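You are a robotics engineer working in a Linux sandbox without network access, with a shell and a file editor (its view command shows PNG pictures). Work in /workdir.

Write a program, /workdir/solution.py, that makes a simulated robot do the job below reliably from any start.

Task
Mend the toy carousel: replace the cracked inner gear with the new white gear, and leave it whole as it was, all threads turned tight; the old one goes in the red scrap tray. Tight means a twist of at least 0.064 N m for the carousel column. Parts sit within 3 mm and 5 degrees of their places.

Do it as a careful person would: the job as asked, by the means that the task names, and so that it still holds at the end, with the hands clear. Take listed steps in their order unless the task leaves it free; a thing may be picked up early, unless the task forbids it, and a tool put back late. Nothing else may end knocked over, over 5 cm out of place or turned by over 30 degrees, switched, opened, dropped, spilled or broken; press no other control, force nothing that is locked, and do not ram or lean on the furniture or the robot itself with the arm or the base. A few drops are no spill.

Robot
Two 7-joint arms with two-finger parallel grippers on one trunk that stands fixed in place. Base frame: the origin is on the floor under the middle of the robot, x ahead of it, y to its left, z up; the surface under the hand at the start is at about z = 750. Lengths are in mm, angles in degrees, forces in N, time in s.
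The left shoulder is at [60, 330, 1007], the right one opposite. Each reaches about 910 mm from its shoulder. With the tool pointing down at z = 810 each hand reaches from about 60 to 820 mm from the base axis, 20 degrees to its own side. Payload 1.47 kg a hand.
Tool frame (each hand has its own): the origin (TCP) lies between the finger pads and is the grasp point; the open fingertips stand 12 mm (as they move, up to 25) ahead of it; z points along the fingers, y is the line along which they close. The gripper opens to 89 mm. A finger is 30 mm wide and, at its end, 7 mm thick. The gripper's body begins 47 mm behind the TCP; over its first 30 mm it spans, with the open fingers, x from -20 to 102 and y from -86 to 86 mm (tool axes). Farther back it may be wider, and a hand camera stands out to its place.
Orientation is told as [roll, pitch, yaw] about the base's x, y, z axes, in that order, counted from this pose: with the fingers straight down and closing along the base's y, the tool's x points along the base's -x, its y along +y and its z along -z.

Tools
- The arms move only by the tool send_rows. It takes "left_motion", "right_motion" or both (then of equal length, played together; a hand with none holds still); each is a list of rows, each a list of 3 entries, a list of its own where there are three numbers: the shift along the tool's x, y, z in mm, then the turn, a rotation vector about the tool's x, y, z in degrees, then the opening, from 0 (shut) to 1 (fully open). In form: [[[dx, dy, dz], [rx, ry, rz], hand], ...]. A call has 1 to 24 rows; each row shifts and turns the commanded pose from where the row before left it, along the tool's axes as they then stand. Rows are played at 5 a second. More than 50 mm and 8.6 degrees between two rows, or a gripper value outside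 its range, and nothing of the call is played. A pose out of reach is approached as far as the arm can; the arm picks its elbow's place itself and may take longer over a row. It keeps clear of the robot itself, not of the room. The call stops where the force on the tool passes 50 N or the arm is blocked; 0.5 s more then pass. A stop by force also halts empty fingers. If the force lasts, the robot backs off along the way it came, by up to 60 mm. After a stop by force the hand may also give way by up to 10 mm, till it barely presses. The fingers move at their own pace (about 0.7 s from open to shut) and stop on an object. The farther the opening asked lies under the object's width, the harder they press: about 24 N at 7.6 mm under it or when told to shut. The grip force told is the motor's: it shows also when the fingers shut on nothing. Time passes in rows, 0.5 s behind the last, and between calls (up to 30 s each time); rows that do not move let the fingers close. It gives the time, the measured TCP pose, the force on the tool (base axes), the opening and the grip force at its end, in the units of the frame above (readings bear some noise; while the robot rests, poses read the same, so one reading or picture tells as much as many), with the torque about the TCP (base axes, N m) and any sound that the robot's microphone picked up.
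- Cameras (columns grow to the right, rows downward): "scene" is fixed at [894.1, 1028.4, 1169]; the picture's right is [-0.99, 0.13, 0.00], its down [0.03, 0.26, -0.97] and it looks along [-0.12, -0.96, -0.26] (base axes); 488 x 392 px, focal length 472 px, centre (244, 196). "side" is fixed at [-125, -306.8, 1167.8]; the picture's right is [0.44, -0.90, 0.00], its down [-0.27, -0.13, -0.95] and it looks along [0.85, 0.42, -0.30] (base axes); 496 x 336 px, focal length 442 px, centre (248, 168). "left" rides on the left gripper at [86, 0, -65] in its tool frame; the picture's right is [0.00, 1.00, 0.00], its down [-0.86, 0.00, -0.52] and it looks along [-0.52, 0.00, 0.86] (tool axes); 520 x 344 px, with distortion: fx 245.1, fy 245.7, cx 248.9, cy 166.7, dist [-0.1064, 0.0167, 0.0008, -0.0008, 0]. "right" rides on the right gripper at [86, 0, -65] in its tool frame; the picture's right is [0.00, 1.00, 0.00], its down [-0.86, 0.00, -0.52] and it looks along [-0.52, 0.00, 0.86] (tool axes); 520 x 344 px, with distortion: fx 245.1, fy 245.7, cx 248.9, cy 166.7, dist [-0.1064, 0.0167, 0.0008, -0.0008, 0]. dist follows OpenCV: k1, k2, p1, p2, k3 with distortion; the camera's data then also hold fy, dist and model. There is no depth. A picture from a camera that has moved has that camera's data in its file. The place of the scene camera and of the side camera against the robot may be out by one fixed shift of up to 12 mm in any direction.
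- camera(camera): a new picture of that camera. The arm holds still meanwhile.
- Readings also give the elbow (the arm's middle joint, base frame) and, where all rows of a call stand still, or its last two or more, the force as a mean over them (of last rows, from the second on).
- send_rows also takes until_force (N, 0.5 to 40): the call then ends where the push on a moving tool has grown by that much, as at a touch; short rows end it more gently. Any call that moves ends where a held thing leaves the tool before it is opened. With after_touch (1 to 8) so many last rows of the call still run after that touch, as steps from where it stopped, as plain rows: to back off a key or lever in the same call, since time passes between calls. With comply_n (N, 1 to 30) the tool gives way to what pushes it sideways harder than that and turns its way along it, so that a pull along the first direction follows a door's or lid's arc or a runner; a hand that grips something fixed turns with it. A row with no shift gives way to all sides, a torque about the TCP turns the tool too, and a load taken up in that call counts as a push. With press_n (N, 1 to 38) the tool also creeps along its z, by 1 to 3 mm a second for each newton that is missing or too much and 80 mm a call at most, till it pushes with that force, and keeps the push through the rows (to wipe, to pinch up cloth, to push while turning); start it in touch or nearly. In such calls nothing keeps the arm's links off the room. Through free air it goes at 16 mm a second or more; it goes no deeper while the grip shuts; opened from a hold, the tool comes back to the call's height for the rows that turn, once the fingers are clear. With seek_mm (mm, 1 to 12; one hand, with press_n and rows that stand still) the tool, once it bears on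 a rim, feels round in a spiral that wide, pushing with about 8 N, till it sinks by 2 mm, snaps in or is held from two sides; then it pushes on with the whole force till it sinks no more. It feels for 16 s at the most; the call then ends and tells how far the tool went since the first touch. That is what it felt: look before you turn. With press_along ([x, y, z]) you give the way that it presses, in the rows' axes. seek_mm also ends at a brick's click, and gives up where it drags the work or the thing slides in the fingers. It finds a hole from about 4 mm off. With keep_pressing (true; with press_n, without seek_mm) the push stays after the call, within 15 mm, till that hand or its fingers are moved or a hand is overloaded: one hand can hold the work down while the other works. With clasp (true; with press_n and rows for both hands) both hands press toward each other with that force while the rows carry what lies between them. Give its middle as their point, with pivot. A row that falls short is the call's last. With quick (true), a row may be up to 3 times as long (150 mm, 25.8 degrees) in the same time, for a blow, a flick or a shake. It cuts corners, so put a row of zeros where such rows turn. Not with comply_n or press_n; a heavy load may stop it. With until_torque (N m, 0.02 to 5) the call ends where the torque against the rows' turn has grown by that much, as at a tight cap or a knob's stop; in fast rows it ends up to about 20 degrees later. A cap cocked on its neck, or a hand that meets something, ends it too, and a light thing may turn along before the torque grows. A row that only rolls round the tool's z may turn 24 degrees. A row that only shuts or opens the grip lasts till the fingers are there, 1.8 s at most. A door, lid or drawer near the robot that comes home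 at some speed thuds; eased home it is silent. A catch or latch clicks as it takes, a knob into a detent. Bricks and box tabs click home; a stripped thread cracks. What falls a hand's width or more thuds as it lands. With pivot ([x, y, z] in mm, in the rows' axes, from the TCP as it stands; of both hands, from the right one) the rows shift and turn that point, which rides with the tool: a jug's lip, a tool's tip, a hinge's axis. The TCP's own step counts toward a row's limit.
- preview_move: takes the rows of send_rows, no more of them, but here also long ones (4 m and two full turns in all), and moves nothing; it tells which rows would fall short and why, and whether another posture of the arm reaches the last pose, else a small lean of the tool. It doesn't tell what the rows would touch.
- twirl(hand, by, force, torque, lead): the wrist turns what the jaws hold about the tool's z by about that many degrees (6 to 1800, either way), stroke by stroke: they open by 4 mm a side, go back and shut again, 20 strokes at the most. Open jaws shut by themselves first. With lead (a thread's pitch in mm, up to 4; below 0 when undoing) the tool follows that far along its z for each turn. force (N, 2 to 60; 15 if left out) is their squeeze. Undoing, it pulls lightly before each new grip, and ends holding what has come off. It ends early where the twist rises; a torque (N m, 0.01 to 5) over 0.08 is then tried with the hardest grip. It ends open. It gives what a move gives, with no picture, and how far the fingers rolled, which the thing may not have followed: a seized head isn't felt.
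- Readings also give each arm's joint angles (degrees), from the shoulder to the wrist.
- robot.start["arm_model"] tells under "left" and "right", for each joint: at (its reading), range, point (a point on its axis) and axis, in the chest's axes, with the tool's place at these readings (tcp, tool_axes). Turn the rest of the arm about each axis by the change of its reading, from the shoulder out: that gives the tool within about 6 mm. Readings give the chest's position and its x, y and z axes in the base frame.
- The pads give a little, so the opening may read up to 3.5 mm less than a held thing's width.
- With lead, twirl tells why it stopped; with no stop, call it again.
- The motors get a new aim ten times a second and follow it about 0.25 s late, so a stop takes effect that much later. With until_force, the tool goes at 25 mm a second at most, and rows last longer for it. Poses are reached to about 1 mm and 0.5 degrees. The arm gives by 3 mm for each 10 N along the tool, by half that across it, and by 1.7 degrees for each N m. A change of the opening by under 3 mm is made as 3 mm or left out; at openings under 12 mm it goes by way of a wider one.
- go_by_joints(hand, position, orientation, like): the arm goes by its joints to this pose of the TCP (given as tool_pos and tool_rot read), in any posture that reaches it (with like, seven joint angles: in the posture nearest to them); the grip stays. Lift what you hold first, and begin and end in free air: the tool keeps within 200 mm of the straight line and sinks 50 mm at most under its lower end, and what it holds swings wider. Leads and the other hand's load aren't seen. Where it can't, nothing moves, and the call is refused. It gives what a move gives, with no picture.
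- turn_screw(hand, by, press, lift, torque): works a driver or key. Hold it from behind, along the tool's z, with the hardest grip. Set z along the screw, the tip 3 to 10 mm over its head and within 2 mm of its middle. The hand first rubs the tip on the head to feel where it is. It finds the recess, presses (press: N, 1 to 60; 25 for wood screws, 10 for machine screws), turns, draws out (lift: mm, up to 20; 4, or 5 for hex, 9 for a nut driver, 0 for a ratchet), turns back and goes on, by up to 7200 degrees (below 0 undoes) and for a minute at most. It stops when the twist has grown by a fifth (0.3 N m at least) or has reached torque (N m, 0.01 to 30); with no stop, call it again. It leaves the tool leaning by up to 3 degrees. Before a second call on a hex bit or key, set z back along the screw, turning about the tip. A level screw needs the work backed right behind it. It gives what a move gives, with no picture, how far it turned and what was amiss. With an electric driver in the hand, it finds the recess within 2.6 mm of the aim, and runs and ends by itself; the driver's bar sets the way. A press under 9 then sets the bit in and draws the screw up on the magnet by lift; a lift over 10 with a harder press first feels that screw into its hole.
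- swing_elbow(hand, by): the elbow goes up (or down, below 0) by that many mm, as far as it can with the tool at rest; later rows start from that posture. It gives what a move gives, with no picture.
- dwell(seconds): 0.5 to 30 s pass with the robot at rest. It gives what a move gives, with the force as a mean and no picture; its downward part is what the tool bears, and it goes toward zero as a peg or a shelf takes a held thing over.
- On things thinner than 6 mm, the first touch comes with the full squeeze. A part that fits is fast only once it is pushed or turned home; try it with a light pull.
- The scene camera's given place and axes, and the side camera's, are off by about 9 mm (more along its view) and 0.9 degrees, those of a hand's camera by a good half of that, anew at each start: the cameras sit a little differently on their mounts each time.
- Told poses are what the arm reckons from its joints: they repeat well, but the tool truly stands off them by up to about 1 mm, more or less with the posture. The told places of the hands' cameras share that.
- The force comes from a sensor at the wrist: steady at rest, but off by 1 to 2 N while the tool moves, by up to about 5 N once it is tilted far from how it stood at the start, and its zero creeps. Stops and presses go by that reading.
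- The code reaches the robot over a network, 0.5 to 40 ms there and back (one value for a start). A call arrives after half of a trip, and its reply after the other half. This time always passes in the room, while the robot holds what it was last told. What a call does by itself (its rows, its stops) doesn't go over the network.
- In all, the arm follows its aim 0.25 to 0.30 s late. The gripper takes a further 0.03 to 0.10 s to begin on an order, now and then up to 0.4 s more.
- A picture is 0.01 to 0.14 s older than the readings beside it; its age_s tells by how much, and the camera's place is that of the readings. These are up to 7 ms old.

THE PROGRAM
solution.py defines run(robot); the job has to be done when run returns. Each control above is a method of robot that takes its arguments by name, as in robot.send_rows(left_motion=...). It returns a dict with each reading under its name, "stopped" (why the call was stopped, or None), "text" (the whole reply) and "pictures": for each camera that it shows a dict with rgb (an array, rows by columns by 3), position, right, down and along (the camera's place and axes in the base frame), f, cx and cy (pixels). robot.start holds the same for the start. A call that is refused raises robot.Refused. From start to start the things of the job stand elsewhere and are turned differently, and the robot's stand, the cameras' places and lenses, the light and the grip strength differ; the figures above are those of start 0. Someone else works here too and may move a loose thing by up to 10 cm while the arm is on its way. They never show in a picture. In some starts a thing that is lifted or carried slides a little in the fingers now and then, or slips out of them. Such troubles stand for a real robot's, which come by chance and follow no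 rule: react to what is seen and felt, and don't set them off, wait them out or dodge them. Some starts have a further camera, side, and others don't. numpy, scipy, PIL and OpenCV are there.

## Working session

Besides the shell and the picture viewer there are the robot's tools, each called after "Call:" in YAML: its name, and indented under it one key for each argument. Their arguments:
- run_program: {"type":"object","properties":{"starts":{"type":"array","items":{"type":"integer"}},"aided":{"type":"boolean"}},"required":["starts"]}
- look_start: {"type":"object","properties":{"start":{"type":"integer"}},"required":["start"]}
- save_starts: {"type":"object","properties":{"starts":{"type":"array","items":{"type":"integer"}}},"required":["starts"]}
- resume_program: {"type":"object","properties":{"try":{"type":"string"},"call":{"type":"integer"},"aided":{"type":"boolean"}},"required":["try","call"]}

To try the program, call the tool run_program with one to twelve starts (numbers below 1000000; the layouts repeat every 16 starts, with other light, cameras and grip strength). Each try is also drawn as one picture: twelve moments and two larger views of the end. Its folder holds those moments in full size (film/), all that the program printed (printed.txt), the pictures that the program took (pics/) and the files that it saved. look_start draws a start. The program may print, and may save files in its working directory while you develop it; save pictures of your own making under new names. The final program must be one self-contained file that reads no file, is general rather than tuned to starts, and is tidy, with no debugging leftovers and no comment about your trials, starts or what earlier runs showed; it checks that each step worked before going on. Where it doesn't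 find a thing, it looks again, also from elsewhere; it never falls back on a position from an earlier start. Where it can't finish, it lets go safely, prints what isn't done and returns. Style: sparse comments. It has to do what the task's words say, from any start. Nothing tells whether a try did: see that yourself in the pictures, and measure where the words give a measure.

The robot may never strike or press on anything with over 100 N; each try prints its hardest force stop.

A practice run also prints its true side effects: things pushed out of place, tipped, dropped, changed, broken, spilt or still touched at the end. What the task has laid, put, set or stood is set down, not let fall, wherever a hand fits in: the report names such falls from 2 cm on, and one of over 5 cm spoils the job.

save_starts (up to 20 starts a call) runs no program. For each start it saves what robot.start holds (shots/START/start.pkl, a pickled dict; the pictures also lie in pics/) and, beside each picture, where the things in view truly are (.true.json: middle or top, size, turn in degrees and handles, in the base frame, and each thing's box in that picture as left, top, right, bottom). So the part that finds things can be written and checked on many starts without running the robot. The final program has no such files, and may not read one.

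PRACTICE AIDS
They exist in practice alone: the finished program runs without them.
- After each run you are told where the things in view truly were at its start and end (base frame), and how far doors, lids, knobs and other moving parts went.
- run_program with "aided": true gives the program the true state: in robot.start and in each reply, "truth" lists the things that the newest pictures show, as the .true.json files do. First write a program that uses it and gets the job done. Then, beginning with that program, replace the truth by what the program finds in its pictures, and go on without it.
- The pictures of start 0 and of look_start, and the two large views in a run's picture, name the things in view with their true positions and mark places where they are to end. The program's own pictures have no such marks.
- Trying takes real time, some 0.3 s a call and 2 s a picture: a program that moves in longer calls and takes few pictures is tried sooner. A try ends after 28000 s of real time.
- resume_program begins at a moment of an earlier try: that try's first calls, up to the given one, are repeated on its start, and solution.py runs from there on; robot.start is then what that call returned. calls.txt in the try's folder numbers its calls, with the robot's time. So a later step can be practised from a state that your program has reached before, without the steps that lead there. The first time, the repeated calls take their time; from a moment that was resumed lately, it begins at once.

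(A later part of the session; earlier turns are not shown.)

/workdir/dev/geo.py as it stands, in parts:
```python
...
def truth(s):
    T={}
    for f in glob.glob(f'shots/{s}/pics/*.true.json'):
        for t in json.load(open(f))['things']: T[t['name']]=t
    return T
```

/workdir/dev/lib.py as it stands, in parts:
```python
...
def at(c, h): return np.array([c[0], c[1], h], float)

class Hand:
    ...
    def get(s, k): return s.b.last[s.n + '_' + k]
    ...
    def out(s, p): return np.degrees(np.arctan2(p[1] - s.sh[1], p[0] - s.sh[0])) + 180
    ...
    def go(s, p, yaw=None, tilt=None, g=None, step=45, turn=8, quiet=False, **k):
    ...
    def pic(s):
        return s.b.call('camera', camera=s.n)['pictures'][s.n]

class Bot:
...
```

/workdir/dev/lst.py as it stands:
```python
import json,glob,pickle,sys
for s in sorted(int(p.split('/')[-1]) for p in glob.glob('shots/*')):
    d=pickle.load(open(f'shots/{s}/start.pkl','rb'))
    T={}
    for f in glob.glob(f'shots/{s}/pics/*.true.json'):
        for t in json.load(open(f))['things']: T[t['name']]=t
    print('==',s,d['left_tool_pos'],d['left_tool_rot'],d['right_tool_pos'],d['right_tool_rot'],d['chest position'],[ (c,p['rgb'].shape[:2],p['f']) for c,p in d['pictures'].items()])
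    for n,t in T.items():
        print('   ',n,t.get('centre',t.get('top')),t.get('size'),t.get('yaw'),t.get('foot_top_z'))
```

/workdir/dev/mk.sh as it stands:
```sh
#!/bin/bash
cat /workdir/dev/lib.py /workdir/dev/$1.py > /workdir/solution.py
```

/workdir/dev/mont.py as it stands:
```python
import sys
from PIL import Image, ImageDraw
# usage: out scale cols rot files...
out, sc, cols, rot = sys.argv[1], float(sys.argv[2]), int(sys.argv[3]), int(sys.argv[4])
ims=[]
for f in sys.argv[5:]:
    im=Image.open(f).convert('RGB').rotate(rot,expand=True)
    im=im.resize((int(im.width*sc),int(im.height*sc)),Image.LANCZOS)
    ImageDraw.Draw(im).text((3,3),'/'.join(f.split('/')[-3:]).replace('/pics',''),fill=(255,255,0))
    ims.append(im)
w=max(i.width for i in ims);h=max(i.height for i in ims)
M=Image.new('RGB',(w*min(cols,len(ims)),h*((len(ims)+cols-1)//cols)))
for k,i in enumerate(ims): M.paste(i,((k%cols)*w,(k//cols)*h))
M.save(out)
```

```bash
cd /workdir; cat runs/012_start1/printed.txt | cut -c1-330 | head -42
```

```text
grip 2.4000000000000004 p[476.2,582.0,789.6] r[0.3,0.0,-160.0] F[-0.1,-0.3,0.5] T[0.05,-0.02,0.01] w14.1 f20.0 
go [497.5 339.5 803.5] p[497.6,339.4,827.7] r[0.0,0.1,118.1] F[0.0,-0.1,-0.6] T[0.01,0.02,0.01] w13.5 f19.9 stopped in row 4 (left hand): the force on the tool changed 
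seek p[496.7,337.4,805.5] r[-0.2,0.1,118.1] F[0.0,0.2,0.2] T[-0.03,-0.01,0.0] w13.2 f20.2 {'stopped': 'stopped in row 2 (left hand): it sank and bears again, or is held from two sides; the commanded pose is now the measured one', 'time_s': 402.7, 'the left tool went since the first touch': [-1.3, -2.1, -22.1], 'stopped in row 2 
grip 30.4 p[496.6,337.4,805.4] r[-0.2,0.1,118.1] F[-0.1,0.2,-0.3] T[-0.02,0.0,0.01] w30.9 f0.1 
  T carousel base [479.0, 370.0, 804.0] y-62.0 t0; white gear [497.0, 338.0, 782.0] y-173.0 t0; cracked inner gear [532.0, 148.0, 766.0] y-30.0 t0
grip 10 p[330.6,469.8,808.2] r[-0.1,-0.2,-160.1] F[0.0,0.1,-0.4] T[-0.01,0.02,0.01] w20.4 f19.9 
go [480.5 371.5 825.6] p[480.8,371.8,916.6] r[0.2,0.1,179.9] F[0.5,0.2,-0.3] T[-0.03,0.05,0.01] w20.4 f19.3 stopped in row 4 (left hand): the force on the tool changed 
seek p[479.1,369.5,837.0] r[0.2,-0.3,180.0] F[0.3,0.3,-0.7] T[-0.05,0.06,0.01] w20.4 f20.0 {'stopped': None, 'time_s': 428.9, 'the left tool went since the first touch': [-1.7, -2.4, -79.6]}
go [479.1 369.5 825.6] p[479.1,369.5,828.4] r[0.2,-0.3,180.0] F[-0.1,0.2,0.0] T[-0.05,0.02,0.01] w20.4 f19.3 stopped in row 4 (left hand): the force on the tool changed 
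grip 38 p[479.1,369.5,828.3] r[0.2,-0.3,180.0] F[-0.1,0.3,-0.4] T[-0.05,0.0,0.01] w37.5 f0.1 
  T carousel base [479.0, 370.0, 804.0] y-62.0 t0; white gear [497.0, 338.0, 782.0] y-173.0 t0; blue drive wheel [479.0, 369.0, 797.0] y-22.0 t0; cracked inner gear [532.0, 148.0, 766.0] y-30.0 t0
grip 30 p[348.6,54.2,803.8] r[0.0,-0.1,150.2] F[0.2,-0.4,0.6] T[0.02,0.01,0.02] w29.7 f0.0 
go [480.5 371.5 830. ] p[481.0,371.7,829.9] r[0.1,-0.1,179.9] F[0.3,0.3,-0.5] T[-0.04,0.05,0.0] w29.7 f0.0 
grip 58 p[481.0,371.7,829.7] r[0.2,-0.1,179.9] F[0.2,0.3,-0.4] T[-0.04,0.03,0.01] w57.6 f0.0 
  T carousel base [479.0, 370.0, 804.0] y-62.0 t0; carousel cover [399.0, 42.0, 771.0] y-64.0 t0
grip 20 p[365.0,200.3,781.1] r[0.0,-0.1,161.4] F[-0.6,0.5,-0.6] T[-0.17,-0.03,-0.02] w32.1 f19.8 
go [477.5 371.5 853.4] p[478.6,371.7,888.4] r[0.1,0.1,161.3] F[0.2,-0.5,-2.0] T[-0.02,0.0,0.01] w32.1 f20.5 stopped in row 5 (left hand): the force on the tool changed 
seek p[478.6,369.8,855.0] r[0.0,0.2,161.3] F[-0.1,-0.2,-0.4] T[-0.02,0.06,0.01] w32.1 f20.2 {'stopped': 'stopped in row 2 (left hand): it sank and bears again, or is held from two sides; the commanded pose is now the measured one', 'time_s': 476.5, 'the left tool went since the first touch': [0.0, -1.8, -22.7], 'stopped in row 2
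grip 48 p[478.6,369.9,855.0] r[0.0,0.2,161.3] F[0.2,0.1,-0.6] T[-0.02,0.03,0.01] w48.3 f0.1 
  T carousel base [479.0, 370.0, 804.0] y-62.0 t0; carousel cover [399.0, 42.0, 771.0] y-64.0 t0; horse platform [479.0, 370.0, 855.0] y-64.0 t0
grip 18 p[328.5,568.1,821.4] r[0.0,0.0,-159.9] F[-0.1,0.3,-0.2] T[-0.07,-0.02,0.01] w30.0 f20.3 
go [477.5 368.5 920. ] p[477.7,368.7,929.8] r[-0.1,-0.1,-69.8] F[0.5,0.3,-0.8] T[-0.01,-0.05,0.0] w30.0 f19.9 stopped in row 4 (left hand): the force on the tool changed 
seek p[466.4,364.1,923.7] r[0.8,0.3,-69.7] F[0.8,6.6,6.5] T[0.19,-0.21,0.02] w30.0 f19.8 {'stopped': None, 'time_s': 511.0, 'the left tool went since the first touch': [-12.2, -4.4, 1.7]}
  T carousel base [467.0, 369.0, 806.0] y-52.0 t2; horse platform [467.0, 367.0, 857.0] y-54.0 t2; carousel column [466.0, 366.0, 895.0] y38.0 t2
[-26.0, -9.9, 20.8, 134.6, 3.7, 54.0, 102.7]
roll -220 p[464.0,357.9,922.0] r[-0.1,0.1,69.9] F[-1.3,-4.9,3.2] T[-0.04,-0.07,0.02] w29.7 f19.9 
grip 42 p[463.9,357.4,921.1] r[0.1,-0.1,70.0] F[-0.2,-0.3,-0.2] T[0.02,-0.04,0.0] w42.0 f0.1 
  T carousel base [463.0, 355.0, 804.0] y-73.0 t0; horse platform [463.0, 355.0, 855.0] y-75.0 t0; carousel column [463.0, 355.0, 892.0] y177.0 t0
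roll 220 p[464.4,360.2,920.0] r[0.2,-0.1,-69.5] F[0.2,0.3,-0.5] T[-0.05,0.02,0.01] w42.0 f0.0 
grip 18 p[462.5,359.5,919.6] r[-0.3,-0.1,-69.6] F[-4.1,-1.2,0.9] T[-0.12,0.09,-0.01] w29.7 f19.9 
roll -220 p[464.6,358.4,919.1] r[-0.1,0.2,70.1] F[-0.6,-5.2,3.2] T[-0.06,0.08,0.0] w29.7 f19.6 
grip 42 p[464.9,357.9,918.7] r[-0.1,0.0,70.1] F[0.2,-0.2,-0.3] T[0.02,0.02,0.01] w41.7 f0.0 
  T carousel base [466.0, 362.0, 804.0] y-67.0 t0; horse platform [467.0, 362.0, 855.0] y-69.0 t0; carousel column [466.0, 362.0, 891.0] y-34.0 t0
roll 220 p[464.2,360.1,917.1] r[0.1,-0.1,-69.5] F[0.0,0.0,-0.2] T[-0.01,0.0,0.01] w41.7 f0.1 
grip 18 p[465.6,360.6,917.9] r[0.3,-0.2,-69.8] F[3.1,0.6,0.3] T[-0.12,0.0,0.01] w29.7 f19.0 
```

```bash
cd /workdir; ls runs/012_start1/pics/*left.png | tail -20 | tr '\n' ' '; python3 dev/mont.py dev/v.png 1 3 0 $(ls runs/012_start1/pics/*left.png | tail -22 | sed -n '1p;2p;3p;6p;7p;9p;14p;15p;18p;19p;20p;21p')
```

```text
runs/012_start1/pics/230_left.png runs/012_start1/pics/236_left.png runs/012_start1/pics/240_left.png runs/012_start1/pics/245_left.png runs/012_start1/pics/249_left.png runs/012_start1/pics/256_left.png runs/012_start1/pics/260_left.png runs/012_start1/pics/265_left.png runs/012_start1/pics/269_left.png runs/012_start1/pics/274_left.png runs/012_start1/pics/278_left.png runs/012_start1/pics/283_left.png runs/012_start1/pics/287_left.png runs/012_start1/pics/293_left.png runs/012_start1/pics/297_left.png runs/012_start1/pics/302_left.png runs/012_start1/pics/306_left.png runs/012_start1/pics/310_left.png runs/012_start1/pics/313_left.png runs/012_start1/pics/318_left.png 
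```

View /workdir/dev/v.png

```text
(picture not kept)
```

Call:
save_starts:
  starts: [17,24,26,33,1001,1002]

```text
shots/17: start.pkl, pics/000_scene.true.json, pics/000_right.true.json, pics/000_left.true.json, pics/000_side.true.json
shots/24: start.pkl, pics/000_scene.true.json, pics/000_right.true.json, pics/000_left.true.json, pics/000_side.true.json
shots/26: start.pkl, pics/000_scene.true.json, pics/000_right.true.json, pics/000_left.true.json, pics/000_side.true.json
shots/33: start.pkl, pics/000_scene.true.json, pics/000_right.true.json, pics/000_left.true.json, pics/000_side.true.json
shots/1001: start.pkl, pics/000_scene.true.json, pics/000_right.true.json, pics/000_left.true.json, pics/000_side.true.json
shots/1002: start.pkl, pics/000_scene.true.json, pics/000_right.true.json, pics/000_left.true.json, pics/000_side.true.json
```

```bash
cd /workdir; python3 dev/lst.py | grep -A3 -E "^== (17|24|26|33|1001|1002) " | cut -c1-200 | grep -v -e cover -e '^--'
```

```text
== 17 [388.2, 516.5, 1114.8] [0.0, 0.1, 0.0] [462.2, 23.4, 1066.9] [0.0, 0.0, -0.1] [0.1, -0.2, 1007.2] [('scene', (392, 488), 538.5), ('right', (344, 520), 245.1), ('left', (344, 520), 245.1), ('side
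    carousel base [479.0, 370.0, 804.0] [140.0, 140.0, 108.0] -72.0 [750.0, 858.0]
    white gear [476.0, 582.0, 766.0] [40.0, 40.0, 25.0] -85.0 [754.0, 779.0]
== 24 [405.8, 222.8, 1086.7] [0.0, 0.0, 0.0] [376.2, -109.2, 1137.8] [0.0, 0.0, 0.0] [0.1, -0.0, 1007.1] [('scene', (392, 488), 538.5), ('right', (344, 520), 245.1), ('left', (344, 520), 245.1), ('sid
    carousel base [679.0, 58.0, 804.0] [140.0, 140.0, 108.0] 164.0 [750.0, 858.0]
    white gear [921.0, 201.0, 766.0] [40.0, 40.0, 25.0] -135.0 [754.0, 779.0]
== 26 [362.1, 148.9, 1086.6] [0.0, 0.0, 0.0] [415.5, -204.8, 1088.1] [0.0, 0.0, 0.0] [-0.0, -0.2, 1007.0] [('scene', (392, 488), 199.9), ('right', (344, 520), 245.1), ('left', (344, 520), 245.1), ('si
    carousel base [674.0, -14.0, 804.0] [140.0, 140.0, 108.0] -121.0 [750.0, 858.0]
    white gear [862.0, 73.0, 766.0] [40.0, 40.0, 25.0] -125.0 [754.0, 779.0]
== 33 [425.2, 479.4, 1051.0] [0.0, 0.0, 0.0] [391.5, 19.0, 1132.3] [0.1, 0.0, -0.2] [-0.1, 0.0, 1007.1] [('scene', (392, 488), 224.8), ('right', (344, 520), 245.1), ('left', (344, 520), 245.1), ('side
    carousel base [479.0, 370.0, 804.0] [140.0, 140.0, 108.0] -72.0 [750.0, 858.0]
    white gear [476.0, 582.0, 766.0] [40.0, 40.0, 25.0] -85.0 [754.0, 779.0]
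== 1001 [400.0, 232.2, 1104.0] [0.2, 0.0, -0.2] [352.7, -170.2, 1094.8] [0.0, 0.0, 0.0] [0.1, -0.2, 1007.1] [('scene', (392, 488), 538.5), ('right', (344, 520), 245.1), ('left', (344, 520), 245.1), ('
    carousel base [649.0, 51.0, 804.0] [140.0, 140.0, 108.0] -128.0 [750.0, 858.0]
    white gear [797.0, 170.0, 766.0] [40.0, 40.0, 25.0] -107.0 [754.0, 779.0]
== 1002 [445.4, 125.5, 1051.2] [0.0, 0.0, 0.0] [401.1, -230.9, 1068.2] [0.0, 0.1, 0.0] [0.0, -0.1, 1006.9] [('scene', (392, 488), 538.5), ('right', (344, 520), 245.1), ('left', (344, 520), 245.1), ('s
    carousel base [674.0, -14.0, 804.0] [140.0, 140.0, 108.0] -121.0 [750.0, 858.0]
    white gear [862.0, 73.0, 766.0] [40.0, 40.0, 25.0] -125.0 [754.0, 779.0]
```

```bash
cd /workdir; cat > dev/e12.py <<'E'
def polar(A, deg, r): return A.sh[:2] + r * np.array([np.cos(np.radians(deg)), np.sin(np.radians(deg))])
def run(robot):
    b = Bot(robot)
    c = np.array(b.truth['carousel base']['centre'][:2])
    A, B = sorted([b.L, b.Rt], key=lambda a: np.linalg.norm(c - a.sh[:2]) - 20 * a.side)
    def park(X):
        p = polar(X, 30 * X.side, 300)
        X.go(at(p, 1120), X.out(p), 0, 1)
        print(X.n, X.get('joint angles'))
    def calib(A):
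        d = A.out(c) - 180; r = np.linalg.norm(c - A.sh[:2])
        for tw, tilt, z in ((-100, 10, 1030), (0, 30, 1030), (100, 10, 1030), (0, 0, 1010)):
            p = polar(A, d, min(r, 680 if tilt == 30 else 630))
            A.go(at(p, z), d + 180 + tw, tilt); A.pic(); print(A.get('joint angles'))
    def survey(A):
        d = A.out(c) - 180; r = np.linalg.norm(c - A.sh[:2])
        r = np.clip(r, 420, 600); a = np.degrees(250 / r)
        for k in (-1, 0, 1):
            p = polar(A, d + k * a * A.side, r)
            A.go(at(p, 1150), A.out(p), 31, 1); A.pic(); print(A.get('joint angles'))
    park(B); park(A)
    calib(A); survey(A)
    if A is b.Rt:
        park(A); calib(B); survey(B)
E
dev/mk.sh e12
```

```text
(no output)
```

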